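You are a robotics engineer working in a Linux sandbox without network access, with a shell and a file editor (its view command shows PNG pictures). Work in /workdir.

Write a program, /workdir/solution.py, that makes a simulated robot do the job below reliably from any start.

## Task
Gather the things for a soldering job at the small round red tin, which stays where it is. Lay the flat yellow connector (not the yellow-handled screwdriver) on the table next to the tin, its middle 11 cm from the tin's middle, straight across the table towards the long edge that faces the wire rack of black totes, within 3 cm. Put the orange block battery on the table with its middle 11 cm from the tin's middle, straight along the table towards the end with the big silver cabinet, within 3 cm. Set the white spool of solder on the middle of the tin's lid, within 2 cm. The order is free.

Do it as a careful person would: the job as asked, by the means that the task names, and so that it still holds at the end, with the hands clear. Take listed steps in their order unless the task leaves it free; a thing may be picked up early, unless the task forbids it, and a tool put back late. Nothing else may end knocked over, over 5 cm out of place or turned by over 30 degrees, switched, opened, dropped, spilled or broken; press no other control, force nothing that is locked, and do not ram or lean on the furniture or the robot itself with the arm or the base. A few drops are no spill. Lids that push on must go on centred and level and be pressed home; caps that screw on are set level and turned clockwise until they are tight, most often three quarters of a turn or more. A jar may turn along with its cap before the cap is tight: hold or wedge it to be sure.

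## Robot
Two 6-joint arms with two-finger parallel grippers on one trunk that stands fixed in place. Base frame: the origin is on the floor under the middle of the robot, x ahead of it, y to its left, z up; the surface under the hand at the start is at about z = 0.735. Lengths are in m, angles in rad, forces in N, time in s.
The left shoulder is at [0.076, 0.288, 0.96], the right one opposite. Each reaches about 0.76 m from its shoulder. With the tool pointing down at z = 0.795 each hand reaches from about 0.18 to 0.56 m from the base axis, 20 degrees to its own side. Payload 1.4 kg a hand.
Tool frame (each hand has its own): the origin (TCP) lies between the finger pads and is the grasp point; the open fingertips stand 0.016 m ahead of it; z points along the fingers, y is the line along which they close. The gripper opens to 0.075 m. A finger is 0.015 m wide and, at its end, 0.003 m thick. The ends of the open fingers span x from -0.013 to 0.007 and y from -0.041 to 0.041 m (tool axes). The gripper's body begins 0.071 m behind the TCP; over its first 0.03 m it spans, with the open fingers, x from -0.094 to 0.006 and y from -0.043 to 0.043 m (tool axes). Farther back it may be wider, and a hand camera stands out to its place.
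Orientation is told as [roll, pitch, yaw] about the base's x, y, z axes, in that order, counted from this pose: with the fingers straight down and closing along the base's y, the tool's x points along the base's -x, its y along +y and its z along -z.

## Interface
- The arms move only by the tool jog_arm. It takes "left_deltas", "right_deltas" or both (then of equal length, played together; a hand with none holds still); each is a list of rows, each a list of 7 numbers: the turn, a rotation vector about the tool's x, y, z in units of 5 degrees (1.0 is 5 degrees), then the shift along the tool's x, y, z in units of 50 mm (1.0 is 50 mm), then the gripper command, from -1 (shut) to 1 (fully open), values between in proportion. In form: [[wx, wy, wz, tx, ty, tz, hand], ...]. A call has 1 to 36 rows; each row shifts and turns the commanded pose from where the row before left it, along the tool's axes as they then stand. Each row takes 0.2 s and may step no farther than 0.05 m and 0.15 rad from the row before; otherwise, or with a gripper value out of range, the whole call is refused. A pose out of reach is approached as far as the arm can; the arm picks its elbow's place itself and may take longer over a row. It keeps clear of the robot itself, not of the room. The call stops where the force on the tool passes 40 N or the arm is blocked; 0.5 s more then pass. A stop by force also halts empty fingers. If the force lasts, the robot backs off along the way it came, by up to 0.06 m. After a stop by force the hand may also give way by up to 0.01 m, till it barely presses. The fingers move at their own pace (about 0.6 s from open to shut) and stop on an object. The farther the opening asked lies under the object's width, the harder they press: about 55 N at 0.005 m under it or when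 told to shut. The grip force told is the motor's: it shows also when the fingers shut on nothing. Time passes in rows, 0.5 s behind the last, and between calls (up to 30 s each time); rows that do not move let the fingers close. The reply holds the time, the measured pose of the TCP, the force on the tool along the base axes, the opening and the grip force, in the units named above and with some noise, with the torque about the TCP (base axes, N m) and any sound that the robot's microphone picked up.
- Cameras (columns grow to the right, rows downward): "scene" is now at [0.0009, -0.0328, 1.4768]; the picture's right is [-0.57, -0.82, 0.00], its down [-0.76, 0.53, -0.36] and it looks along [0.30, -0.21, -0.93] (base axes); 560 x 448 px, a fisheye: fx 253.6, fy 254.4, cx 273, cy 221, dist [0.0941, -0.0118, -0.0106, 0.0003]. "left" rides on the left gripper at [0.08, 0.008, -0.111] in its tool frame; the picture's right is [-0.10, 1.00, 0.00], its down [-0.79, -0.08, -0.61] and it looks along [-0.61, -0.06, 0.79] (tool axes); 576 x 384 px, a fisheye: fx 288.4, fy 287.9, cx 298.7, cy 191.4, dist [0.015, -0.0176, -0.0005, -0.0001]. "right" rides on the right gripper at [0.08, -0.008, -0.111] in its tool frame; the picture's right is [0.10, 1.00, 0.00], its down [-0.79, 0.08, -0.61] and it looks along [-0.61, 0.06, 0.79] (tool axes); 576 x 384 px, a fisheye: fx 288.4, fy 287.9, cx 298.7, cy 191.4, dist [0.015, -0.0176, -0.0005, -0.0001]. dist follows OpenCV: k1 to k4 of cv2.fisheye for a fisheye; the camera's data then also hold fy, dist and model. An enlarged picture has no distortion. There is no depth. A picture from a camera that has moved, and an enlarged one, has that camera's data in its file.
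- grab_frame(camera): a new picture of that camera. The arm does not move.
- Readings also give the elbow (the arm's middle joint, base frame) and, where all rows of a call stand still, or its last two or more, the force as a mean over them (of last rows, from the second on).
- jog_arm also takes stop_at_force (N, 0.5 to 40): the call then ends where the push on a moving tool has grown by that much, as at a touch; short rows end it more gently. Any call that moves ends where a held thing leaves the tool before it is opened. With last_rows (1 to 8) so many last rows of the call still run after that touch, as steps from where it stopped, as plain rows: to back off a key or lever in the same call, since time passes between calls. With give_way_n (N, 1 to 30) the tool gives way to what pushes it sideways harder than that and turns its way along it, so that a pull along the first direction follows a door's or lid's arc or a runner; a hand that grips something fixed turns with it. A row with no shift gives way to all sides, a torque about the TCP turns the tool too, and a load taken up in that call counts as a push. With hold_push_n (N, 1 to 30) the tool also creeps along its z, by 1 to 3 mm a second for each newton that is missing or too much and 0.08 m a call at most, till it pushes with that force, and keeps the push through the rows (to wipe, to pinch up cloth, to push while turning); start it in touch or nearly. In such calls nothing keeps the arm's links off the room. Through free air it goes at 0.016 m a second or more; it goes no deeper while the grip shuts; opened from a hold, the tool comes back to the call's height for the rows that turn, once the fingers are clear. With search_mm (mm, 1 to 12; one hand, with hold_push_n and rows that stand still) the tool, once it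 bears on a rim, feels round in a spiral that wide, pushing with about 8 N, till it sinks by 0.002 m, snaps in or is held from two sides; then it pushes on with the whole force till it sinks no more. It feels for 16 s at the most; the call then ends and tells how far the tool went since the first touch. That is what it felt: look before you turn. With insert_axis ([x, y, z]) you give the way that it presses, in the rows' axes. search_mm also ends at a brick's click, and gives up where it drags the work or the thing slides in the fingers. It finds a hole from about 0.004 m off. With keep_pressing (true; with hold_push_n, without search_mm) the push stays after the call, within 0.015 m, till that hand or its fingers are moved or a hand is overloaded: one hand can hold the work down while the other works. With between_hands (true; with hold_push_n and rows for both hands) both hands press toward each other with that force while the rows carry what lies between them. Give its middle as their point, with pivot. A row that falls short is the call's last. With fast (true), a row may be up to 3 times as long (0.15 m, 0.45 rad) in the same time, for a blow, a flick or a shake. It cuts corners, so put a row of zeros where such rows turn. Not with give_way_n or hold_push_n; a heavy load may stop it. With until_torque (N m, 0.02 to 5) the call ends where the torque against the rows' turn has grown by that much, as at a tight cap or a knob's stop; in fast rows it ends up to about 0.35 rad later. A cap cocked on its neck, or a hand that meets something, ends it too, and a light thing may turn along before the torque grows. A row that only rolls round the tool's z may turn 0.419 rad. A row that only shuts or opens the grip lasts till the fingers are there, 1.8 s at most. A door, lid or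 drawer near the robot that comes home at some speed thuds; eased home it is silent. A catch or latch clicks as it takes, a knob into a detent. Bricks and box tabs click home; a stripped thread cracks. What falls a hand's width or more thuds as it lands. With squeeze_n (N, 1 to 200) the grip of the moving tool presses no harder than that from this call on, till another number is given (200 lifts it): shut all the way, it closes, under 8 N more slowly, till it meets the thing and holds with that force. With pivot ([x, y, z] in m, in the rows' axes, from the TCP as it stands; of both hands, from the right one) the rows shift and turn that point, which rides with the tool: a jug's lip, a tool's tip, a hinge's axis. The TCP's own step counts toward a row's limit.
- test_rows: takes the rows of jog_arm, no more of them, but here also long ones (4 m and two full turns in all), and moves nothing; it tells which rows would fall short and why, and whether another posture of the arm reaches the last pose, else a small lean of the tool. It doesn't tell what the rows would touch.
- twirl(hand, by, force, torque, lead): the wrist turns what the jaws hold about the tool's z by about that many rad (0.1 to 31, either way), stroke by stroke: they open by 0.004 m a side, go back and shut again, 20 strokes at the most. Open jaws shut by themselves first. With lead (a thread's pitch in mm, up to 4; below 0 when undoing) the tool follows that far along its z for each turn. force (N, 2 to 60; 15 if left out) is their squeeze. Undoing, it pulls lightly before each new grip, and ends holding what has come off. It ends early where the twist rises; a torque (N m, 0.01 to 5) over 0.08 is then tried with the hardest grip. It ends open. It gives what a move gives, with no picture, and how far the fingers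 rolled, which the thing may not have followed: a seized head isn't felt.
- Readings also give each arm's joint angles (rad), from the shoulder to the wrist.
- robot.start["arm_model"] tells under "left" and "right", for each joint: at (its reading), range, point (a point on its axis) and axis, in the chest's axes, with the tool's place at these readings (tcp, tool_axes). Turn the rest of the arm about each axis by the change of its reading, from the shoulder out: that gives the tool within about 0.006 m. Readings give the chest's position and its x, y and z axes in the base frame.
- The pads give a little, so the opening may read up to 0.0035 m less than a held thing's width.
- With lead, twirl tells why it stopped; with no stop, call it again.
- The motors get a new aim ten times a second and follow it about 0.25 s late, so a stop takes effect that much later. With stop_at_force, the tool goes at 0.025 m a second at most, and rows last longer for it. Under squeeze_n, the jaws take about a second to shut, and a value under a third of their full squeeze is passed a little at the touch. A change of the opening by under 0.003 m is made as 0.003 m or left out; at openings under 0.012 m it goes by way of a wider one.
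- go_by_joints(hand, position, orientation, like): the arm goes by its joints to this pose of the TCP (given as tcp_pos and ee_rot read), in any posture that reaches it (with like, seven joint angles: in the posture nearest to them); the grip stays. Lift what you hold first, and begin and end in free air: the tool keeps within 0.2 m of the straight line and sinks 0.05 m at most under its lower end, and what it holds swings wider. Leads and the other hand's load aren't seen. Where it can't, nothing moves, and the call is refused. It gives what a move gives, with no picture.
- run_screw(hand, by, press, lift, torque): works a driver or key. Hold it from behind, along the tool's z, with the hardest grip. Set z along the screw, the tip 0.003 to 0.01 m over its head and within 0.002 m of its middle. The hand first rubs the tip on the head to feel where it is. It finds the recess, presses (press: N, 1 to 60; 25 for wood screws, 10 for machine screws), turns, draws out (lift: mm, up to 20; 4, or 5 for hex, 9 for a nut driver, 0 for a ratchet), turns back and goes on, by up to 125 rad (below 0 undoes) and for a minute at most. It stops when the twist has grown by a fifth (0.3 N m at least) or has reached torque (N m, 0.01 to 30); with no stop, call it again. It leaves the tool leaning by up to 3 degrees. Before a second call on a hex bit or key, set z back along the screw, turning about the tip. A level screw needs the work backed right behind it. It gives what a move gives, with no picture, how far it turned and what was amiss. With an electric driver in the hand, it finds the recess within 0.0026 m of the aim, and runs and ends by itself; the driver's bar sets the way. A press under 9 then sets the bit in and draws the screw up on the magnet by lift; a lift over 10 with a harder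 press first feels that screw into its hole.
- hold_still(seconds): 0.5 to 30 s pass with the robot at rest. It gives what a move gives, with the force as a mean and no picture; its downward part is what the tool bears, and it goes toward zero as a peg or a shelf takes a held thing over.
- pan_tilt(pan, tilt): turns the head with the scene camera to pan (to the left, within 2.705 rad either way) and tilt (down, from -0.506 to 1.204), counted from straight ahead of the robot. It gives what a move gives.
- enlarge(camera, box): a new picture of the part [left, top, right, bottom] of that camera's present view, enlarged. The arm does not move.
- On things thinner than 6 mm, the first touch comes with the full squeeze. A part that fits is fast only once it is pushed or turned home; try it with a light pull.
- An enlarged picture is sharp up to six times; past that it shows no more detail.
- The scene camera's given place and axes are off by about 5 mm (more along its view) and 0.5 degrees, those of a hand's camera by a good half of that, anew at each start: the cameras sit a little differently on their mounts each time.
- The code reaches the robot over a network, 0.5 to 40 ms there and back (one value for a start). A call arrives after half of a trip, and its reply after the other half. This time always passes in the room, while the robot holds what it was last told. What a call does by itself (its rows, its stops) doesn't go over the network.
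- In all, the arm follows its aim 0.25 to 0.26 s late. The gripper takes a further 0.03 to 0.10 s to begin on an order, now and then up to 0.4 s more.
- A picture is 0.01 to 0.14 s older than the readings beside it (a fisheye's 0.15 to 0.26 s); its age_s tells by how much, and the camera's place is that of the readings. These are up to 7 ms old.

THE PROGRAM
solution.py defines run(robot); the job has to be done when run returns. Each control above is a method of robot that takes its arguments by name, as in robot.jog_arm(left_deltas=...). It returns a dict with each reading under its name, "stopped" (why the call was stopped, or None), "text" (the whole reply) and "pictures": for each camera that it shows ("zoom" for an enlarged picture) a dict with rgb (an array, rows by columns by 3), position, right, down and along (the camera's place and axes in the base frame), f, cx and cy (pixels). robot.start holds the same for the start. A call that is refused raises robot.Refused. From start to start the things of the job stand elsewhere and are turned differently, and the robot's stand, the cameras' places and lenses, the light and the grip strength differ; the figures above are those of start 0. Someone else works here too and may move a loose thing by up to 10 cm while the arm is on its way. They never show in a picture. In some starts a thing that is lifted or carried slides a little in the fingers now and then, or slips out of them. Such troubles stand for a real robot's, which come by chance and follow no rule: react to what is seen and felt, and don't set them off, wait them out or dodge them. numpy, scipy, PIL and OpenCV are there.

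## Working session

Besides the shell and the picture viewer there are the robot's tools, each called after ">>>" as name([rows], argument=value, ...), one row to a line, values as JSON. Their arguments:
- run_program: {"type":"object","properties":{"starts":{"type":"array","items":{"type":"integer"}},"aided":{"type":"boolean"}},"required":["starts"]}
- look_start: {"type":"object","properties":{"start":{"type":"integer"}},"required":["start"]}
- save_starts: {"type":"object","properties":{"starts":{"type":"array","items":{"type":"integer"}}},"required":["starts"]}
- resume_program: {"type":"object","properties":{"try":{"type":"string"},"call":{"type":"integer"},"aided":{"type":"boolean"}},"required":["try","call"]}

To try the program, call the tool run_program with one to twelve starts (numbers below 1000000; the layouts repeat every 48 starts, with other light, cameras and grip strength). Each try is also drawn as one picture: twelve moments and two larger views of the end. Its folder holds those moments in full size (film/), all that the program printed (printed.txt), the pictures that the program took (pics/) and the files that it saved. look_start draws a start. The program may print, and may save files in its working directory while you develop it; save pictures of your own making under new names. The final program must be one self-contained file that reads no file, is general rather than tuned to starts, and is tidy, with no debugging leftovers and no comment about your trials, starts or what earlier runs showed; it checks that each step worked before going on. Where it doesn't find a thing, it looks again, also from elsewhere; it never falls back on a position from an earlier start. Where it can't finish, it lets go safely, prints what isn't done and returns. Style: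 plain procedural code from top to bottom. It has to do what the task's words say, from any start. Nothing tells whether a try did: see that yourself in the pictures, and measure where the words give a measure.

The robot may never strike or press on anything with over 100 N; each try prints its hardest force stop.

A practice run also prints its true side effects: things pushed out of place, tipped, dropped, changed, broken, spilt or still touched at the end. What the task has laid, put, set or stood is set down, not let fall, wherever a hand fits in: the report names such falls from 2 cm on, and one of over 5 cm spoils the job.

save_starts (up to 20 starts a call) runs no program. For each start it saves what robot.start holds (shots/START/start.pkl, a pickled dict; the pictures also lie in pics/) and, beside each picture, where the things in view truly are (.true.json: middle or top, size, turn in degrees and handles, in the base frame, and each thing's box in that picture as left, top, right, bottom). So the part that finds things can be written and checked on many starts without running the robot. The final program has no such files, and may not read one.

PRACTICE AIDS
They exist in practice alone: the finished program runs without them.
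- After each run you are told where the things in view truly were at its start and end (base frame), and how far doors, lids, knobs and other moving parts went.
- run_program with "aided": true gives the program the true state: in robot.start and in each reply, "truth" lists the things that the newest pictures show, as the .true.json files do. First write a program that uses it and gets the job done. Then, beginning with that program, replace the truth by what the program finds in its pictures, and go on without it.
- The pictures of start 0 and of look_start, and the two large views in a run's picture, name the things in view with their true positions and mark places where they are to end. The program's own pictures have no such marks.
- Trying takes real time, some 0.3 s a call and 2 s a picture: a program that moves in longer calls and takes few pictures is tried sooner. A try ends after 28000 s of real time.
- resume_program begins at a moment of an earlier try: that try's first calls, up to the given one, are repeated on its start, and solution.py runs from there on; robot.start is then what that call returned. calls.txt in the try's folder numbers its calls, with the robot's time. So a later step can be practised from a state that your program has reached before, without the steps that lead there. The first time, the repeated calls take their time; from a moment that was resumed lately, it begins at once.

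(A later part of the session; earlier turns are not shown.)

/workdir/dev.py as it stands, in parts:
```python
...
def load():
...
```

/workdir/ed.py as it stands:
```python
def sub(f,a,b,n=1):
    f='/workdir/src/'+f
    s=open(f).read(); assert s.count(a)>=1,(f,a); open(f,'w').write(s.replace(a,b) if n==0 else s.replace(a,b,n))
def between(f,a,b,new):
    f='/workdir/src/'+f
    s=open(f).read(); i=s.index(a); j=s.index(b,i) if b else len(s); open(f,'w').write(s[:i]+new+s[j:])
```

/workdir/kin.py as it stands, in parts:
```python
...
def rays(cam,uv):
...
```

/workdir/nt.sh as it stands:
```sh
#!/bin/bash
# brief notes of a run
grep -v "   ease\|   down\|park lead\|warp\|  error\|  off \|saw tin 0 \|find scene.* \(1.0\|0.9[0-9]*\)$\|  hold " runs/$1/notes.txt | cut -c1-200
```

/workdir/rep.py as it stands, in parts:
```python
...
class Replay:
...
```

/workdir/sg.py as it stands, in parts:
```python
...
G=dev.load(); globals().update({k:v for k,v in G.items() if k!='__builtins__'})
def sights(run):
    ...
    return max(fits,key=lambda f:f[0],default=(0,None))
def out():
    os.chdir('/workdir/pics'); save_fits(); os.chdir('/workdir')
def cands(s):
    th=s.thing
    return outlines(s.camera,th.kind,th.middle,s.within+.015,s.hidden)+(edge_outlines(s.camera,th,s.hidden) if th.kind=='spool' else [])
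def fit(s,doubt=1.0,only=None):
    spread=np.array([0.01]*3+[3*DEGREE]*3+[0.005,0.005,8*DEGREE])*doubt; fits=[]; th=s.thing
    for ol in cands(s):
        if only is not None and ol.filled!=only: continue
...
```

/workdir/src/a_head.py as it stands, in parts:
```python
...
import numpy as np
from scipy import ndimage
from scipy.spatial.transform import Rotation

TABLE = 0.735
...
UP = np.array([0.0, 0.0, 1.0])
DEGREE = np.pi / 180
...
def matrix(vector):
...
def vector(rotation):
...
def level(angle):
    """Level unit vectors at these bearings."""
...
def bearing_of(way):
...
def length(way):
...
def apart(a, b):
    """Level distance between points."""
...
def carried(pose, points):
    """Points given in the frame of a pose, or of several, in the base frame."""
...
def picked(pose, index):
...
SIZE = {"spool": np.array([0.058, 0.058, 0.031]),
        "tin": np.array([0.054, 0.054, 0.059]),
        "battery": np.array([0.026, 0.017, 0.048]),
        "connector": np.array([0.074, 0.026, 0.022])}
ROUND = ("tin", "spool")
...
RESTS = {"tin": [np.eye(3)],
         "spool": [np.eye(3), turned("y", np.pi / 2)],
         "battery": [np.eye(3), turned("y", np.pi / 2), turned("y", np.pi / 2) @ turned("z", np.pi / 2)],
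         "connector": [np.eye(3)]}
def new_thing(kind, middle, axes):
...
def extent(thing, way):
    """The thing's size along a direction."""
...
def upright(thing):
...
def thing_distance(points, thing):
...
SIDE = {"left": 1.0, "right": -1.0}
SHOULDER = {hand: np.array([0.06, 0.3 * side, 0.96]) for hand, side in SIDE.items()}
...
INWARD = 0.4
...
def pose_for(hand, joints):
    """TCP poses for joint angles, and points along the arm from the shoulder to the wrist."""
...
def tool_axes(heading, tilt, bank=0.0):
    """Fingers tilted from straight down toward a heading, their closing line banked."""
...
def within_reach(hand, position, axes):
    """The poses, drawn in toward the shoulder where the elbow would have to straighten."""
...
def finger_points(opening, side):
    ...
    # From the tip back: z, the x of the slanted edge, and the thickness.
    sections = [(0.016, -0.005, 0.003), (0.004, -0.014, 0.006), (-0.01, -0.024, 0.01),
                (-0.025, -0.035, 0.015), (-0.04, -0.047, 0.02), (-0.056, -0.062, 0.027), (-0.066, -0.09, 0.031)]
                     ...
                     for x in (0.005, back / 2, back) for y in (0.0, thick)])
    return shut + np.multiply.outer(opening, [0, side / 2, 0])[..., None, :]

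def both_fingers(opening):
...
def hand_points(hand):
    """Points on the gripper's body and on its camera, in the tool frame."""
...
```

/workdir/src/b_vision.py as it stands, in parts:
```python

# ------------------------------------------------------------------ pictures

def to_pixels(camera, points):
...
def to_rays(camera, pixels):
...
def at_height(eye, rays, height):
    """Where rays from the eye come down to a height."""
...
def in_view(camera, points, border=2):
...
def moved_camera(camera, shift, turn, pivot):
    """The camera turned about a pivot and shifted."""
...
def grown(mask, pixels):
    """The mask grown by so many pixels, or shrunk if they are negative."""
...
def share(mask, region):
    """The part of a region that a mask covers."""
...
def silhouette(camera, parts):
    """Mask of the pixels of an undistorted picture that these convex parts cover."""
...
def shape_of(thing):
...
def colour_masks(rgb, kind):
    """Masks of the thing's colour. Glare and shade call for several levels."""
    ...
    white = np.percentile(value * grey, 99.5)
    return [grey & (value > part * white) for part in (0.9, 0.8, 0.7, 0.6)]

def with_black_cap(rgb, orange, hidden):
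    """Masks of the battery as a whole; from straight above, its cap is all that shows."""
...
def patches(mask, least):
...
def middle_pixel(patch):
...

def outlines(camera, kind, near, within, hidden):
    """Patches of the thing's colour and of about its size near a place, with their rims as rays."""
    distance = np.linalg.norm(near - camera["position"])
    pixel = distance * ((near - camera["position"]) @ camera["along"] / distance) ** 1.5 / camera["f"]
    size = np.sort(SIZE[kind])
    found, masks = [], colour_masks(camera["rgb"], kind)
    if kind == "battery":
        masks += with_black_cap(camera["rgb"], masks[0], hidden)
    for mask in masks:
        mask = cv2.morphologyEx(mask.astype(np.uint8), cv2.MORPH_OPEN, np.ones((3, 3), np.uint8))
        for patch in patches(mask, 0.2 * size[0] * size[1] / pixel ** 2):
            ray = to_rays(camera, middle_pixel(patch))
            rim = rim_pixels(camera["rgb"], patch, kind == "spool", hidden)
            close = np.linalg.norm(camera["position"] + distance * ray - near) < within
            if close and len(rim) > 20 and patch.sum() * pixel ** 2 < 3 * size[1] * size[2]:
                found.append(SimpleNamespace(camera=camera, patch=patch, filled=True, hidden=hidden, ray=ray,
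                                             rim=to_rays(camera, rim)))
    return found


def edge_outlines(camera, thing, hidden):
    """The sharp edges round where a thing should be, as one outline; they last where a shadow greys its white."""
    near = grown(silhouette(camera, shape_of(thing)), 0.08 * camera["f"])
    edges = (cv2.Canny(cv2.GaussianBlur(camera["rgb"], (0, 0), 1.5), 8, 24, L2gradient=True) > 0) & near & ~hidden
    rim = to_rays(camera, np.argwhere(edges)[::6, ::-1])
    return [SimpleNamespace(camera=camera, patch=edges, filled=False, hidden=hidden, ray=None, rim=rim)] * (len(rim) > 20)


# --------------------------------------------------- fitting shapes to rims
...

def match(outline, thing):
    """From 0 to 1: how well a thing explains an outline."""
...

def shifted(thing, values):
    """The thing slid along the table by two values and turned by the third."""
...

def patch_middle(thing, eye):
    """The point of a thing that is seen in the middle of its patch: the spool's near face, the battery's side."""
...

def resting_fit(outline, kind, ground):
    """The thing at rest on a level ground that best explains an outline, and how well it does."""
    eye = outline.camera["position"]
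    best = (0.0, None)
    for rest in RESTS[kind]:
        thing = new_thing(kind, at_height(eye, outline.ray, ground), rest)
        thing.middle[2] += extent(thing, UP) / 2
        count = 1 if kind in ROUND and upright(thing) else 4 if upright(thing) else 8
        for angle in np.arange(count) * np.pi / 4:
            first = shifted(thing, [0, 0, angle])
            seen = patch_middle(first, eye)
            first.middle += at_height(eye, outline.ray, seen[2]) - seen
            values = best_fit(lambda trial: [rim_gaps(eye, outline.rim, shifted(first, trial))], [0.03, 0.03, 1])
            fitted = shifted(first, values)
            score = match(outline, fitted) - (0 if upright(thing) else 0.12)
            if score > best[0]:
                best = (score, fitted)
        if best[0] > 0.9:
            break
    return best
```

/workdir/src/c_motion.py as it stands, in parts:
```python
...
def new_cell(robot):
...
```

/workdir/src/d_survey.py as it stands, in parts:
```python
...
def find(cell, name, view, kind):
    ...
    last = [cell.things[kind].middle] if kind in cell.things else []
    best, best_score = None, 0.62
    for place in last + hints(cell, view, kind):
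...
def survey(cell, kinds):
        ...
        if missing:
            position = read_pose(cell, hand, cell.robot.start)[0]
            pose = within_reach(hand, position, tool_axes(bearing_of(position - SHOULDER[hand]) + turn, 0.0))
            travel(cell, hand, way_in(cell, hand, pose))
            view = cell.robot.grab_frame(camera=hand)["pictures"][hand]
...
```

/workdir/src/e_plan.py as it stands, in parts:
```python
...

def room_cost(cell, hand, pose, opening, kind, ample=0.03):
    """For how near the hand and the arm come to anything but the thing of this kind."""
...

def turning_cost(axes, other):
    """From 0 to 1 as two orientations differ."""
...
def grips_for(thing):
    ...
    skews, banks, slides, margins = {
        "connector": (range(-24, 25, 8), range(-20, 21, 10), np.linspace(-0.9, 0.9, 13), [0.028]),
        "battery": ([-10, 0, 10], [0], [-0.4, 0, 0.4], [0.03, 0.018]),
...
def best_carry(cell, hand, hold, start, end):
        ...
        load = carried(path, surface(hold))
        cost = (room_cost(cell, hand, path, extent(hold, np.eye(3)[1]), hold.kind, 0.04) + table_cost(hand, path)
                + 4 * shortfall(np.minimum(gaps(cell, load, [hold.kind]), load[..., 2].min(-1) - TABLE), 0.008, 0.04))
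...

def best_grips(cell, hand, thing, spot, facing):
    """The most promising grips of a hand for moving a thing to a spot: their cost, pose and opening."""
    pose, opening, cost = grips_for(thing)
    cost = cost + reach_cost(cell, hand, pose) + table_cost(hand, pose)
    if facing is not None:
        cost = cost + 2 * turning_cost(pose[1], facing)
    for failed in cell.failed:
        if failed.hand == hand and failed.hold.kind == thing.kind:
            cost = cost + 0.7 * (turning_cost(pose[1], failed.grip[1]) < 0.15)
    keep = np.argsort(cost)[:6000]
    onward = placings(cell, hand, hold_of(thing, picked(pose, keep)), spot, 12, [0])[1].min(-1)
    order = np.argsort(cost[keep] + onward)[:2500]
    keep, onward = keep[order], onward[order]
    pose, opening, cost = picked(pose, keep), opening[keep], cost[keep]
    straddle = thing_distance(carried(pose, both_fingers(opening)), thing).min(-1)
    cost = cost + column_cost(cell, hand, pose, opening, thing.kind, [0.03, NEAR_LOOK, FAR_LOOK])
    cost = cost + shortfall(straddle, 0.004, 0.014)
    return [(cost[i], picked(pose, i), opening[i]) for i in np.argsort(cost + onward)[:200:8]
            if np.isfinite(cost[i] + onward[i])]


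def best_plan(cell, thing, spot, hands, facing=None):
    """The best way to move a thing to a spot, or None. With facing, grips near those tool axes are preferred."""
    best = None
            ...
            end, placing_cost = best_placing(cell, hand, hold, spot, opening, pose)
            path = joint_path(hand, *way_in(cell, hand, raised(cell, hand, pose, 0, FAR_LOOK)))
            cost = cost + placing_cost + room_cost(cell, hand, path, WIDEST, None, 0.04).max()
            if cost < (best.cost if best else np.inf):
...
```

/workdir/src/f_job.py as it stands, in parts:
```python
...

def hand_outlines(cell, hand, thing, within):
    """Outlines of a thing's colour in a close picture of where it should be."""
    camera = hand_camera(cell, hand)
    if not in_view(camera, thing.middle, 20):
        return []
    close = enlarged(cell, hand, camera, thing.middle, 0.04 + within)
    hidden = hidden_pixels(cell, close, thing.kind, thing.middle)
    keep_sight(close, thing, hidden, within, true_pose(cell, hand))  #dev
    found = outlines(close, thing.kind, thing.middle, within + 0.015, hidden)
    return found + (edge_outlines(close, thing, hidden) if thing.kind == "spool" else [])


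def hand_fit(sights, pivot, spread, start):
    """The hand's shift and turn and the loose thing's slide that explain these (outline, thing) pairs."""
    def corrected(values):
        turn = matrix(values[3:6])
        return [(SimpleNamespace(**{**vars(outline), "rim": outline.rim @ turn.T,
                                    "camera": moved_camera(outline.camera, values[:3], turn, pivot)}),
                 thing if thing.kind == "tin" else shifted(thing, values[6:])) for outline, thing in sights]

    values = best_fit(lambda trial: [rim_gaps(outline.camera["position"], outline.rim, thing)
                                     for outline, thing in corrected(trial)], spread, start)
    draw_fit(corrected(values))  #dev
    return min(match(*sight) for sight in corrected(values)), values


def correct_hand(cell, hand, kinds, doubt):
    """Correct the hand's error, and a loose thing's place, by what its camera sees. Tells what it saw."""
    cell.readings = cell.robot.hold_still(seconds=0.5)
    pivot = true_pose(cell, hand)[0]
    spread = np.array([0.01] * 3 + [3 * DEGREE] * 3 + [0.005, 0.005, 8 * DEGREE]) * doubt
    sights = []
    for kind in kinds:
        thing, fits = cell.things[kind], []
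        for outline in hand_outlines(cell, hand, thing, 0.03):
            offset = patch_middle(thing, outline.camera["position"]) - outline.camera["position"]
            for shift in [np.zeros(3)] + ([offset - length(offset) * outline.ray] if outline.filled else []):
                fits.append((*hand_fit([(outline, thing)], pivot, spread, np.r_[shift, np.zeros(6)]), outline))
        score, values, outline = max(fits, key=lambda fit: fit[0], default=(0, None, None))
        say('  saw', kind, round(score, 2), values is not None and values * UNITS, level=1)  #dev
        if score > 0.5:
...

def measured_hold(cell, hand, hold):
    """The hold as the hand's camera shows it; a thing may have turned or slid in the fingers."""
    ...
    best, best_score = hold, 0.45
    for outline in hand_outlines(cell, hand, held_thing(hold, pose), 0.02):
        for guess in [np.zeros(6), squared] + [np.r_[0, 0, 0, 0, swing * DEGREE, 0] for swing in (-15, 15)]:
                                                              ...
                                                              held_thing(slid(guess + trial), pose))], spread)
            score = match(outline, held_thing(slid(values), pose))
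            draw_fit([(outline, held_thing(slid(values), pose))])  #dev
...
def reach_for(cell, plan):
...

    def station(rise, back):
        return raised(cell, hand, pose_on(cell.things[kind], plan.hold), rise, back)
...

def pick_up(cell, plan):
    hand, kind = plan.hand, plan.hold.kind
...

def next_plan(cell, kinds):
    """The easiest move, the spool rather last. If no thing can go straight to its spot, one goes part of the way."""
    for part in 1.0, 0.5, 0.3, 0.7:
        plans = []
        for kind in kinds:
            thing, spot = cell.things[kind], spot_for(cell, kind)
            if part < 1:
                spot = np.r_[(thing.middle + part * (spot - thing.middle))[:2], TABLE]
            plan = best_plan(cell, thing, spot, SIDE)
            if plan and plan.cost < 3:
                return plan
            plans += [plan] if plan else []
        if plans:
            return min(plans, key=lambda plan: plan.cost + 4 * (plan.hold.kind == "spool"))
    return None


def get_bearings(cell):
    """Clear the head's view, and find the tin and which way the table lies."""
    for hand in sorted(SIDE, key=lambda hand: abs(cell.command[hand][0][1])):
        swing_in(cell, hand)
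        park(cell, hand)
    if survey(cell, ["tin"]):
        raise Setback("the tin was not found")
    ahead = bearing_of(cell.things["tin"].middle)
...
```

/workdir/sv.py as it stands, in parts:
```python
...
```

```bash
cd /workdir && python - <<'E'
from ed import *
sub('a_head.py','from scipy import ndimage\n','from scipy import ndimage, signal\n')
between('b_vision.py','def outlines(','# ------------------------------------------------','''def outlines(camera, kind, near, within, hidden):
    """Patches of the thing's colour and of about its size near a place, with their rims as rays."""
    distance = np.linalg.norm(near - camera["position"])
    pixel = distance * ((near - camera["position"]) @ camera["along"] / distance) ** 1.5 / camera["f"]
    size = np.sort(SIZE[kind])
    found, masks = [], [("colour", mask) for mask in colour_masks(camera["rgb"], kind)]
    if kind == "battery":
        masks += [("whole", mask) for mask in with_black_cap(camera["rgb"], masks[0][1], hidden)]
    for shows, mask in masks:
        mask = cv2.morphologyEx(mask.astype(np.uint8), cv2.MORPH_OPEN, np.ones((3, 3), np.uint8))
        for patch in patches(mask, 0.2 * size[0] * size[1] / pixel ** 2):
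            close = length(camera["position"] + distance * to_rays(camera, middle_pixel(patch)) - near) < within
            new = all((patch ^ other.patch).sum() > 0.02 * patch.sum() for other in found)
            if close and new and patch.sum() * pixel ** 2 < 3 * size[1] * size[2]:
                rim = to_rays(camera, rim_pixels(camera["rgb"], patch, kind == "spool", hidden))
                found.append(SimpleNamespace(camera=camera, patch=patch, shows=shows, hidden=hidden, rim=rim))
    return [outline for outline in found if len(outline.rim) > 20]


def edge_outlines(camera, thing, hidden):
    """The sharp edges round where a thing should be, as one outline; they last where a shadow greys its white."""
    near = grown(silhouette(camera, shape_of(thing)), 0.08 * camera["f"])
    edges = (cv2.Canny(cv2.GaussianBlur(camera["rgb"], (0, 0), 1.5), 8, 24, L2gradient=True) > 0) & near & ~hidden
    rim = to_rays(camera, np.argwhere(edges)[::6, ::-1])
    return [SimpleNamespace(camera=camera, patch=edges, shows="edges", hidden=hidden, rim=rim)] * (len(rim) > 20)


''')
between('b_vision.py','def match(','def shifted(','''def expected_patch(outline, thing):
    """The mask that a thing would give in the place of an outline's patch."""
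    camera, parts = outline.camera, shape_of(thing)
    expected = whole = silhouette(camera, parts[:2])
    above = (camera["position"] - thing.middle) @ thing.axes[:, 2]
    if thing.kind == "spool":
        expected = silhouette(camera, [parts[int(above < 0)]]) & ~silhouette(camera, parts[2:])
    elif thing.kind == "battery" and outline.shows == "colour" and above > SIZE["battery"][2] / 2:
        expected = whole & ~silhouette(camera, parts[1:])
    if outline.shows == "edges":
        return (whole & ~grown(whole, -1)) | (expected & ~grown(expected, -1))
    return expected


def match(outline, thing):
    """From 0 to 1: how well a thing explains an outline."""
    covered = share(grown(outline.patch, 3), expected_patch(outline, thing) & ~outline.hidden)
    if outline.shows == "edges":
        return covered ** 2
    fitting = (np.abs(rim_gaps(outline.camera["position"], outline.rim, thing)).min(0) < 0.0012).mean()
    return fitting * covered * share(grown(silhouette(outline.camera, shape_of(thing)), 2), outline.patch)


def likeliest_ray(outline, thing):
    """The ray to the thing's middle if it is moved across the picture to where it best overlaps the patch."""
    weights = np.where(grown(outline.patch, 2), 1, np.where(outline.hidden, 0, -0.5))[::3, ::3]
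    overlap = signal.correlate(weights, 1.0 * expected_patch(outline, thing)[::3, ::3], method="fft")
    shift = np.array(np.unravel_index(overlap.argmax(), overlap.shape)) - weights.shape + 1
    return to_rays(outline.camera, to_pixels(outline.camera, thing.middle) + 3 * shift[::-1])


''')
between('b_vision.py','def patch_middle(',None,'''def resting_fit(outline, kind, ground):
    """The thing at rest on a level ground that best explains an outline, and how well it does."""
    eye = outline.camera["position"]
    best = (0.0, None)
    for rest in RESTS[kind]:
        thing = new_thing(kind, np.zeros(3), rest)
        height = ground + extent(thing, UP) / 2
        thing.middle = at_height(eye, to_rays(outline.camera, middle_pixel(outline.patch)), height)
        count = 1 if kind in ROUND and upright(thing) else 4 if upright(thing) else 8
        for angle in np.arange(count) * np.pi / 4:
            first = shifted(thing, [0, 0, angle])
            first.middle = at_height(eye, likeliest_ray(outline, first), height)
            values = best_fit(lambda trial: [rim_gaps(eye, outline.rim, shifted(first, trial))], [0.03, 0.03, 1],
                              scales=(0.004, 0.002, 0.001, 0.0005))
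            fitted = shifted(first, values)
            score = match(outline, fitted) - (0 if upright(thing) else 0.12)
            if score > best[0]:
                best = (score, fitted)
        if best[0] > 0.85:
            break
    return best
''')
E
python hv.py battery 012_start30:19-40; python hv.py spool 012_start7:180-300;  time python t17.py
```

```text
012_start30 22 [102, 290, 194, 382] 1.0 [3.2 4.5] 28 True hue 12.5 sat 0.76
012_start30 22 [102, 290, 194, 382] 0.88 [3.2 4.1] 29 True hue 11.2 sat 0.61
012_start30 22 [102, 290, 194, 382] 0.45 [7.6 0.8] 71 True hue -1.0 sat 0.12
012_start30 32 [193, 240, 285, 332] 0.98 [ 1.  11.4] 117 True hue 11.8 sat 0.70
012_start30 32 [193, 240, 285, 332] 0.99 [-0.8  5.4] 28 True hue 10.6 sat 0.18
012_start30 32 [193, 240, 285, 332] 0.6 [-1.   5.7] 25 True hue -2.2 sat 0.11
012_start7 191 [209, 303, 301, 395] 0.69 [ 4.4 -6.8] 4 True hue -25.1 sat 0.02
012_start7 191 [209, 303, 301, 395] 1.0 [ 4.4 -6.8] 3 True hue -27.4 sat 0.03
012_start7 191 [209, 303, 301, 395] 1.0 [ 4.4 -6.8] 2 True hue -26.5 sat 0.03
012_start7 202 [135, 322, 227, 414] 0.76 [ -2.1 -11.4] 2 True hue -36.6 sat 0.02
012_start7 202 [135, 322, 227, 414] 1.0 [ -2.2 -11.4] -2 True hue -36.6 sat 0.02
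012_start7 202 [135, 322, 227, 414] 1.0 [ -2.1 -11.4] -1 True hue -35.3 sat 0.02
012_start7 211 [147, 343, 239, 435] 0.89 [ -2.1 -11.3] -2 True hue -35.9 sat 0.02
012_start7 211 [147, 343, 239, 435] 1.0 [ -2.1 -11.3] -1 True hue -36.1 sat 0.02
012_start7 211 [147, 343, 239, 435] 1.0 [ -2.1 -11.3] 0 True hue -35.2 sat 0.02
012_start7 229 [274, 312, 366, 404] 0.99 [5.6 0.4] 1 True hue -37.2 sat 0.02
012_start7 229 [274, 312, 366, 404] 1.0 [5.6 0.4] 2 True hue -37.2 sat 0.02
012_start7 229 [274, 312, 366, 404] 1.0 [5.6 0.4] 2 True hue -36.3 sat 0.02
012_start7 229 [274, 312, 366, 404] 1.0 [5.6 0.4] 2 True hue -35.2 sat 0.02
012_start7 292 [240, 81, 403, 244] 0.1 [ 1.9 -2.1] 5 False hue -149.5 sat 0.04
012_start7 292 [240, 81, 403, 244] 0.38 [-4.9  4.9] 1 True hue -140.6 sat 0.04
012_start7 292 [240, 81, 403, 244] 0.41 [-4.8  5. ] 1 True hue -135.9 sat 0.04
012_start7 292 [240, 81, 403, 244] 0.47 [-4.7  4.9] -1 True hue -131.0 sat 0.04
0 014_start81 31 spool real 0.82 [-8.  -4.4] 0 True
1 014_start81 37 connector FALSE 0.58 [ 85.5 361.4] 34 True
2 014_start84 31 connector FALSE 0.54 [ 55.5 353.8] 34 True
('spool', True) 22 [0.82, 0.86, 0.98, 1.0, 1.0, 1.0, 1.0, 1.0, 1.0, 1.0, 1.0, 1.0]
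('spool', False) 33 [0.35, 0.33, 0.33, 0.33, 0.32, 0.3, 0.29, 0.28, 0.25, 0.25, 0.24, 0.24]
('tin', True) 22 [0.94, 0.94, 0.95, 0.95, 0.96, 0.96, 0.96, 0.96, 0.96, 0.97, 0.97, 0.97]
('tin', False) 30 [0.13, 0.1, 0.1, 0.09, 0.09, 0.09, 0.09, 0.09, 0.08, 0.02, 0.02, 0.02]
('battery', True) 21 [0.89, 0.93, 0.93, 0.97, 0.98, 0.98, 0.98, 0.99, 0.99, 0.99, 0.99, 0.99]
('connector', True) 20 [0.88, 0.92, 0.93, 0.99, 1.0, 1.0, 1.0, 1.0, 1.0, 1.0, 1.0, 1.0]
('connector', False) 23 [0.58, 0.54, 0.39, 0.33, 0.32, 0.32, 0.31, 0.31, 0.3, 0.27, 0.27, 0.25]
('battery', False) 14 [0.0, 0.0, 0.0, 0.0, 0.0, 0.0, 0.0, 0.0, 0.0, 0.0, 0.0, 0.0]
real	1m10.550s
user	1m10.653s
sys	0m0.439s
```

```bash
cd /workdir && python - <<'E'
from ed import *
sub('b_vision.py','for part in (0.9, 0.8, 0.7, 0.6)]','for part in (0.9, 0.8, 0.7, 0.6, 0.5)]')
between('b_vision.py','def match(','def likeliest_ray','''def match(outline, thing, strictness=2.0):
    """From 0 to 1: how well a thing explains an outline. The strictness tells how much a missing part counts."""
    covered = share(grown(outline.patch, 3), expected_patch(outline, thing) & ~outline.hidden)
    if outline.shows == "edges":
        return covered ** 2
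    fitting = (np.abs(rim_gaps(outline.camera["position"], outline.rim, thing)).min(0) < 0.0012).mean()
    inside = share(grown(silhouette(outline.camera, shape_of(thing)), 2), outline.patch)
    return fitting * inside * covered ** strictness


''')
sub('d_survey.py','best, best_score = None, 0.62','best, best_score = None, 0.58')
sub('d_survey.py','''            position = read_pose(cell, hand, cell.robot.start)[0]
            pose = within_reach(hand, position, tool_axes(bearing_of(position - SHOULDER[hand]) + turn, 0.0))
''','''            bearing = -SIDE[hand] * INWARD
            pose = SHOULDER[hand] + 0.26 * level(bearing) + 0.02 * UP, tool_axes(bearing + turn, 0.0)
''')
between('a_head.py','    sections = [','    return shut +','''    sections = np.array([(0.016, -0.005, 0.003), (0.004, -0.014, 0.006), (-0.01, -0.024, 0.01), (-0.025, -0.035, 0.015),
                         (-0.04, -0.047, 0.02), (-0.056, -0.062, 0.027), (-0.066, -0.09, 0.031)])
    sections = np.r_[sections, (sections[:4] + sections[1:5]) / 2]
    shut = np.array([[x, side * y, z] for z, back, thick in sections
                     for x in (0.005, back / 2, back) for y in (0.0, thick)])
''')
between('e_plan.py','def room_cost(','def turning_cost','''def room_cost(cell, hand, pose, opening, kind, doubt=0.0):
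    """For how near the hand and the arm, give or take a doubt, come to anything but the thing of this kind."""
    links = pose_for(hand, joints_at(cell, hand, pose))[2]
    body, fingers = (gaps(cell, carried(pose, points), [kind]) - doubt
                     for points in (hand_points(hand), both_fingers(opening)))
    return (4 * shortfall(body, 0.002, 0.03) + 3 * shortfall(fingers, 0.002, 0.02)
            + 4 * shortfall(np.minimum(body, fingers), 0.002, 0.01)
            + 2 * shortfall(gaps(cell, links, [kind], body=False) - doubt, 0.035, 0.065))


def column_cost(cell, hand, pose, opening, kind, backs=()):
    """For the room at these poses, above them, and drawn back from them; the hand is surer of its place lower down."""
    stations = [(raised(cell, hand, pose, rise), 0) for rise in (0, 0.025, 0.055, 0.11)]
    stations += [(backed(cell, hand, pose, back), 0.3 * max(back - NEAR_LOOK, 0)) for back in backs]
    reached = np.isfinite([reach_cost(cell, hand, station) for station, _ in stations]).all(0)
    room = np.max([room_cost(cell, hand, station, opening, kind, doubt) for station, doubt in stations], 0)
    return np.where(reached, room, np.inf)


''')
sub('e_plan.py','np.linspace(-0.9, 0.9, 13), [0.028])','np.linspace(-0.9, 0.9, 13), [0.028, 0.017])')
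sub('e_plan.py','hold.kind, 0.04) + table_cost','hold.kind, 0.004) + table_cost')
between('e_plan.py','    keep = np.argsort(cost)[:6000]','def best_plan','''
    def best_of(count, estimate):
        keep = np.argsort(estimate)[:count]
        keep = keep[np.isfinite(estimate[keep])]
        return picked(pose, keep), opening[keep], cost[keep], estimate[keep]

    pose, opening, cost, _ = best_of(8000, cost)
    if len(cost):
        cost = cost + shortfall(thing_distance(carried(pose, both_fingers(opening)), thing).min(-1), 0.004, 0.014)
        onward = placings(cell, hand, hold_of(thing, pose), spot, 12, [0])[1].min(-1)
        room = room_cost(cell, hand, pose, opening, thing.kind)
        pose, opening, cost, estimate = best_of(600, cost + onward + room)
    ...


''')
E
python - <<'E'
import sys; sys.path.insert(0,'/workdir')
from ed import *
between('e_plan.py','def best_grips(','def best_plan','''def best_grips(cell, hand, thing, spot, facing):
    """The most promising grips of a hand for moving a thing to a spot: their cost, pose and opening."""
    pose, opening, cost = grips_for(thing)
    cost = cost + reach_cost(cell, hand, pose) + table_cost(hand, pose)
    if facing is not None:
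        cost = cost + 2 * turning_cost(pose[1], facing)
    for failed in cell.failed:
        if failed.hand == hand and failed.hold.kind == thing.kind:
            cost = cost + 0.7 * (turning_cost(pose[1], failed.grip[1]) < 0.15)

    keep = np.argsort(cost)[:np.clip(np.isfinite(cost).sum(), 1, 8000)]
    pose, opening, cost = picked(pose, keep), opening[keep], cost[keep]
    cost = cost + shortfall(thing_distance(carried(pose, both_fingers(opening)), thing).min(-1), 0.004, 0.014)
    onward = placings(cell, hand, hold_of(thing, pose), spot, 12, [0])[1].min(-1)

    keep = np.argsort(cost + onward + room_cost(cell, hand, pose, opening, thing.kind))[:600]
    pose, opening, cost, onward = picked(pose, keep), opening[keep], cost[keep], onward[keep]
    cost = cost + column_cost(cell, hand, pose, opening, thing.kind, np.linspace(0.02, FAR_LOOK, 6))
    return [(cost[i], picked(pose, i), opening[i]) for i in np.argsort(cost + onward)[np.arange(15) ** 2 % len(cost)]
            if np.isfinite(cost[i] + onward[i])]


''')
sub('e_plan.py','raised(cell, hand, pose, 0, FAR_LOOK)','backed(cell, hand, pose, FAR_LOOK)')
sub('e_plan.py','WIDEST, None, 0.04).max()','WIDEST, None, 0.02).max()')

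between('f_job.py','def hand_outlines(','def measured_hold','''def hand_outlines(cell, hand, thing, within):
    """Outlines that may be a thing's in a close picture of where it should be, and whether it should show there."""
    camera = hand_camera(cell, hand)
    if not in_view(camera, thing.middle, 20):
        return [], False
    close = enlarged(cell, hand, camera, thing.middle, 0.04 + within)
    hidden = hidden_pixels(cell, close, thing.kind, thing.middle)
    keep_sight(close, thing, hidden, within, true_pose(cell, hand))  #dev
    found = outlines(close, thing.kind, thing.middle, within + 0.015, hidden)
    found += edge_outlines(close, thing, hidden) if thing.kind == "spool" else []
    return found, share(hidden, silhouette(close, shape_of(thing))) < 0.4


def hand_fit(sights, pivot, doubt, start):
    """The hand's shift and turn and the loose thing's slide that explain these (outline, thing) pairs."""
    def corrected(values):
        turn = matrix(values[3:6])
        return [(SimpleNamespace(**{**vars(outline), "rim": outline.rim @ turn.T,
                                    "camera": moved_camera(outline.camera, values[:3], turn, pivot)}),
                 thing if thing.kind == "tin" else shifted(thing, values[6:])) for outline, thing in sights]

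    spread = np.array([0.01] * 3 + [3 * DEGREE] * 3 + [0.005, 0.005, 8 * DEGREE]) * doubt
    values = best_fit(lambda trial: [rim_gaps(outline.camera["position"], outline.rim, thing)
                                     for outline, thing in corrected(trial)], spread, start)
    draw_fit(corrected(values))  #dev
    score = min(match(*sight, strictness=2 * doubt ** 2) for sight in corrected(values))
    return SimpleNamespace(sights=sights, values=values, score=score - 0.003 * ((values / spread) ** 2).sum())


def best_sight(found, thing, pivot, doubt):
    """The best fit of a thing to one of these outlines, or None. From afar a battery's turn can be mistaken."""
    turns = [0, np.pi / 2] if thing.kind == "battery" and upright(thing) and doubt == 1 else [0]
    fits = []
    for outline, turn in product(found, turns):
        guess = shifted(thing, [0, 0, turn])
        offset = guess.middle - outline.camera["position"]
        for shift in np.zeros(3), offset - length(offset) * likeliest_ray(outline, guess):
            fits.append(hand_fit([(outline, guess)], pivot, doubt, np.r_[shift, np.zeros(6)]))
    say('  saw', thing.kind, *[(round(float(f.score), 2), f.sights[0][0].shows, f.values * UNITS) for f in sorted(fits, key=lambda f: -f.score)[:1]], level=1)  #dev
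    return max([fit for fit in fits if fit.score > 0.45], key=lambda fit: fit.score, default=None)


def correct_hand(cell, hand, kinds, doubt):
    """Correct the hand's error, and a loose thing's place, by what its camera sees.

    Tells whether the first of the things is as expected: seen or, on a later look, hidden.
    """
    cell.readings = cell.robot.hold_still(seconds=0.5)
    pivot = true_pose(cell, hand)[0]
    fits = []
    for kind in kinds:
        found, in_sight = hand_outlines(cell, hand, cell.things[kind], 0.03)
        fit = best_sight(found, cell.things[kind], pivot, doubt)
        if not fit and not fits:
            say('  unseen', kind, 'in sight' if in_sight else 'hidden', level=1)  #dev
            return doubt < 1 and not in_sight
        fits += [fit] if fit else []
    best = fits[0]
    if len(fits) > 1:
        start = fits[1].values.copy()
        start[6:] = best.values[6:] + np.r_[(start - best.values)[:2], 0]
        both = hand_fit(best.sights + fits[1].sights, pivot, doubt, start)
        say('  both', round(both.score, 2), both.values * UNITS, level=1)  #dev
        best = both if both.score > 0.45 else best
    thing, (shift, turn) = best.sights[0][1], cell.error[hand]
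    cell.error[hand] = shift + best.values[:3], matrix(best.values[3:6]) @ turn
    cell.things[thing.kind] = thing if thing.kind == "tin" else shifted(thing, best.values[6:])
    say('  error', cell.error[hand][0] * 1000, vector(cell.error[hand][1]) / DEGREE, level=1)  #dev
    return True


''')
sub('f_job.py','for outline in hand_outlines(cell, hand, held_thing(hold, pose), 0.02):','for outline in hand_outlines(cell, hand, held_thing(hold, pose), 0.02)[0]:')
sub('f_job.py','score = match(outline, held_thing(slid(values), pose))','score = match(outline, held_thing(slid(values), pose), 1.0)')
between('f_job.py','    def station(rise, back):','def pick_up','''    def station(back):
        return backed(cell, hand, pose_on(cell.things[kind], plan.hold), back)

    def look(kinds, doubt):
        if not correct_hand(cell, hand, kinds, doubt):
            raise Setback(f"the {kind} is not where it was")

    travel(cell, hand, way_in(cell, hand, station(FAR_LOOK)))
    look([kind, "tin"], 1)
    renewed = best_plan(cell, cell.things[kind], plan.spot, [hand], true_pose(cell, hand)[1])
    if renewed is None:
        raise Setback(f"there is no room to grip the {kind}")
    plan.hold, plan.opening = renewed.hold, renewed.opening
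    if miss_of(cell, hand, station(FAR_LOOK)) > 0.03:
        travel(cell, hand, [joints_at(cell, hand, station(FAR_LOOK))], 0.02)
        look([kind, "tin"], 0.7)
    set_opening(cell, hand, plan.opening)
    ease(cell, hand, station(NEAR_LOOK), 0.004)
    look([kind, "tin"], 0.5)
    ease(cell, hand, station(0.025), 0.004)
    ease(cell, hand, station(0), 0.003)
    look([kind], 0.4)
    ease(cell, hand, station(0), 0.003)


''')
between('f_job.py','def next_plan(','def get_bearings','''def next_plan(cell, kinds):
    """The easiest move. If no thing can go straight to its spot, one goes part of the way.

    The spool could be knocked off the tin, so it goes last unless it is in the way.
    """
    others = [kind for kind in kinds if kind != "spool"]
    crowded = [place for kind in others for place in (cell.things[kind].middle, spot_for(cell, kind))]
    in_the_way = "spool" in kinds and any(apart(cell.things["spool"].middle, place) < 0.09 for place in crowded)
    for part, group in product((1.0, 0.5, 0.3, 0.7), (kinds if in_the_way else others, kinds)):
        plans = []
        for kind in group:
            thing, spot = cell.things[kind], spot_for(cell, kind)
            if part < 1:
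                spot = np.r_[(thing.middle + part * (spot - thing.middle))[:2], TABLE]
            plan = best_plan(cell, thing, spot, SIDE)
            if plan and plan.cost < 2:
                return plan
            plans += [plan] if plan else []
        if plans:
            return min(plans, key=lambda plan: plan.cost)
    return None


''')
E
grep -n "plan.grip\|failed.grip" src/*.py; cat t6.py; cat sg.py | tail -12
```

```text
src/e_plan.py:155:            cost = cost + 0.7 * (turning_cost(pose[1], failed.grip[1]) < 0.15)
src/f_job.py:145:    plan.grip = true_pose(cell, hand)
src/f_job.py:146:    plan.hold = hold_of(cell.things[kind], plan.grip)
src/f_job.py:192:        carry(cell, plan.hand, plan.hold, plan.grip)
src/f_job.py:193:        ease(cell, plan.hand, raised(cell, plan.hand, plan.grip, 0.03), 0.005)
from rep import *
os.chdir('pics')
G['VERBOSE']=1
for s in (14,30,36,5):
    cell=new_cell(Replay(f'../runs/009_start{s}'))
    for hand in SIDE: park(cell,hand)
    survey(cell,['tin']); ahead=bearing_of(cell.things['tin'].middle); cell.home_pan=ahead-np.copysign(.6,ahead)
    cell.toward_rack=find_rack(cell); survey(cell,SIZE); map_clutter(cell)
    for kind in ('battery','connector','spool'):
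        t0=time.time(); best_plan(cell,cell.things[kind],spot_for(cell,kind),SIDE); print('   ',round(time.time()-t0,1),'s')
    os.chdir('/workdir/pics'); save_fits(); os.chdir('/workdir')
def cands(s):
    th=s.thing
    return outlines(s.camera,th.kind,th.middle,s.within+.015,s.hidden)+(edge_outlines(s.camera,th,s.hidden) if th.kind=='spool' else [])
def fit(s,doubt=1.0,only=None):
    spread=np.array([0.01]*3+[3*DEGREE]*3+[0.005,0.005,8*DEGREE])*doubt; fits=[]; th=s.thing
    for ol in cands(s):
        if only is not None and ol.filled!=only: continue
        off=patch_middle(th,s.camera['position'])-s.camera['position']
        for sh in [np.zeros(3)]+([off-length(off)*ol.ray] if ol.filled else []):
            fits.append(hand_fit([(ol,th)],s.pose[0],spread,np.r_[sh,np.zeros(6)]))
    return max(fits,key=lambda f:f[0],default=(0,None))
```

```bash
cd /workdir && python - <<'E'
from ed import *
sub('f_job.py','np.array([0.01] * 3 + [3 * DEGREE] * 3 + [0.005','np.array([0.011] * 3 + [3.3 * DEGREE] * 3 + [0.005')
sub('f_job.py','score=score - 0.003 * ((values / spread) ** 2).sum())','score=score - (length(values / spread) / 5) ** 4)')
s=open('sg.py').read(); s=s[:s.index('def fit(')]+'''def out():
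    os.chdir('/workdir/pics'); save_fits(); os.chdir('/workdir')
def cands(s):
    th=s.thing
    return outlines(s.camera,th.kind,th.middle,s.within+.015,s.hidden)+(edge_outlines(s.camera,th,s.hidden) if th.kind=='spool' else [])
def fit(s,doubt=1.0):
    G['NOTES'].clear(); f=best_sight(cands(s),s.thing,s.pose[0],doubt); return f,G['NOTES'][-1]
'''
open('sg.py','w').write(s)
open('sv.py','w').write('''# python sv.py doubt run:i,i,... : refit and show these sights (raw when nothing is found)
from sg import *
for a in sys.argv[2:]:
    run,ids=a.split(':'); ids=[int(i) for i in ids.split(',')]
    for s in sights('runs/'+run):
        if s.i in ids:
            G['LOG'].append(0); n=len(G['FITS']); t=time.time(); r=fit(s,float(sys.argv[1])); print(len(G['LOG']),run,s.i,r[1],'hid %.2f'%share(s.hidden,silhouette(s.camera,shape_of(s.thing))),'%.1fs'%(time.time()-t))
            if len(G['FITS'])==n:
                draw_fit([(SimpleNamespace(camera=s.camera,hidden=s.hidden,patch=np.ones_like(s.hidden),shows='colour',rim=s.camera['along'][None]),s.thing)])
out()
''')
E
cat > t18.py <<'E'
from rep import *
import sys,pickle
def mapped(run):
    f=f'runs/{run}/cell.pkl'
    rb=Replay('runs/'+run); cell=new_cell(rb); L=rb.L
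    i=[i for i,(n,k,r) in enumerate(L) if n=='pan_tilt'][0]; rb.i=i; cell.readings=L[i-1][2]['state']; cell.command={h:read_pose(cell,h) for h in SIDE}
    if not os.path.exists(f):
        survey(cell,['tin']); ahead=bearing_of(cell.things['tin'].middle); cell.home_pan=ahead-np.copysign(.6,ahead); cell.toward_rack=find_rack(cell)
        survey(cell,SIZE); map_clutter(cell); pickle.dump((cell.things,cell.toward_rack,cell.clutter),open(f,'wb'))
    cell.things,cell.toward_rack,cell.clutter=pickle.load(open(f,'rb')); return cell
if __name__=='__main__':
  for run in sys.argv[2:]:
    cell=mapped(run); G['VERBOSE']=1
    for kind in sys.argv[1].split(','):
        t0=time.time(); best_plan(cell,cell.things[kind],spot_for(cell,kind),SIDE); print('   ',run,round(time.time()-t0,1),'s')
    G['VERBOSE']=0
E
python t18.py connector,battery,spool 012_start4 012_start6 012_start0 012_start18 012_start7 2>&1 | cut -c1-220; rm -f dbg_*; ./nt.sh 012_start30 | grep "saw batt" | head -5
```

```text
[0] plan connector right cost 8.7 (place 0.8) [683.4 -31.7 755.7] head 11 tilt 48 bank 0 pad [-22.2  -0.    8. ] open 54 gaps [ 7.7  9.3 23.8] spare 3 -> [ 498.6 -122.7  755.7] head 64 tilt 48 bank 0
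    012_start4 1.6 s
[0] plan battery right cost 0.8 (place 0.0) [370.2  49.1 767. ] head 22 tilt 12 bank 0 pad [0. 0. 2.] open 56 gaps [ 90.4  77.7 100.2] spare 73 -> [ 404.9 -214.1  767. ] head 20 tilt 12 bank 0
    012_start4 6.6 s
[0] plan spool right cost 1.5 (place 0.4) [ 305.6 -139.   758.8] head 30 tilt 9 bank 0 pad [0. 0. 2.] open 75 gaps [37.5 43.1 93. ] spare 233 -> [ 404.6 -104.7  817.8] head 29 tilt 9 bank 0
    012_start4 4.8 s
[0] plan connector right cost 7.5 (place 0.9) [699.6 -59.3 755.7] head 2 tilt 48 bank 10 pad [-11.1  -0.    8. ] open 54 gaps [ 8.1 15.9 20.1] spare 5 -> [ 512.6 -120.6  759.6] head 56 tilt 44 bank 10
    012_start6 1.8 s
[0] plan battery right cost 1.2 (place 0.1) [374.2  65.5 767. ] head 38 tilt 12 bank 0 pad [0.  3.4 2. ] open 56 gaps [ 83.   18.  100.2] spare 58 -> [ 414.5 -220.   767. ] head 40 tilt 12 bank 0
    012_start6 6.4 s
[0] plan spool right cost 2.2 (place 0.5) [ 217.8 -187.6  763.5] head -40 tilt -36 bank 0 pad [0. 0. 5.] open 75 gaps [38.5 58.3 30.7] spare 241 -> [ 415.1 -109.   822.5] head -61 tilt -36 bank 0
    012_start6 4.0 s
[0] plan connector left cost 8.0 (place 0.8) [671.3   8.  755.7] head -14 tilt 48 bank 0 pad [-22.2  -0.    8. ] open 43 gaps [23.5  7.1 23.8] spare 5 -> [496.4 -71.3 760.3] head -60 tilt 44 bank 0
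    012_start0 2.3 s
[0] plan battery right cost 0.7 (place 0.0) [437.4 -16.7 767. ] head 42 tilt 12 bank 0 pad [-0. -0.  2.] open 47 gaps [ 52.5  41.1 100.2] spare 68 -> [ 395.6 -208.7  767. ] head 40 tilt 12 bank 0
    012_start0 6.9 s
[0] plan spool right cost 1.4 (place 0.1) [295.6 -91.6 764.8] head 40 tilt 9 bank 0 pad [0. 0. 8.] open 75 gaps [39.2 21.  99. ] spare 212 -> [397.3 -98.6 823.8] head 40 tilt 9 bank 0
    012_start0 4.8 s
[0] plan connector left cost 7.1 (place 0.9) [707.9 100.7 755.7] head 10 tilt 48 bank -10 pad [-33.3  -0.    8. ] open 54 gaps [25.  22.  20.1] spare 7 -> [504.8  35.7 760.9] head -46 tilt 44 bank -10
    012_start18 1.6 s
[0] plan battery left cost 0.8 (place 0.1) [464.3 121.4 765.8] head -4 tilt 24 bank 0 pad [0. 0. 2.] open 56 gaps [64.5 50.7 90.5] spare 146 -> [ 404.1 -110.   765.8] head -10 tilt 24 bank 0
    012_start18 5.5 s
[0] plan spool left cost 2.9 (place 1.2) [194.5 -48.9 760.5] head -0 tilt -36 bank 0 pad [0. 0. 2.] open 75 gaps [25.6 77.9 27.7] spare 66 -> [410.9  -0.4 819.5] head 60 tilt -36 bank 0
    012_start18 3.6 s
[0] plan connector left cost 0.8 (place 0.1) [481.6 566.4 757. ] head 31 tilt 12 bank 0 pad [0. 0. 5.] open 54 gaps [84.9 82.7 90.2] spare 43 -> [400.6 320.2 757. ] head 30 tilt 12 bank 0
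    012_start7 4.2 s
[0] plan battery left cost 1.3 (place 0.1) [237.8 287.9 771. ] head -79 tilt 0 bank 0 pad [0. 0. 5.] open 47 gaps [ 34.5  18.5 107. ] spare 335 -> [404.5 171.3 771. ] head -80 tilt 0 bank 0
    012_start7 5.2 s
[0] plan spool left cost 1.4 (place 0.3) [272.5  50.  761.8] head -60 tilt 9 bank 0 pad [0. 0. 5.] open 75 gaps [48.  58.6 96. ] spare 199 -> [324.8 249.4 820.8] head -58 tilt 9 bank 0
    012_start7 4.7 s
[183]   saw battery 0.64 [-2.  10.2  0.9  1.5 -3.8 -0.9  0.7 -2.5 -2.3]
[188]   saw battery 0 False
[219]   saw battery 0.32 [ 1.6  4.5 -9.4 -3.8 -0.3 -0.2 -0.5 -2.  -2.4]
[251]   saw battery 0.43 [-2.8 12.7 -6.6  1.8 -3.9 -1.   0.7 -3.2 -2.7]
[283]   saw battery 0 False
```

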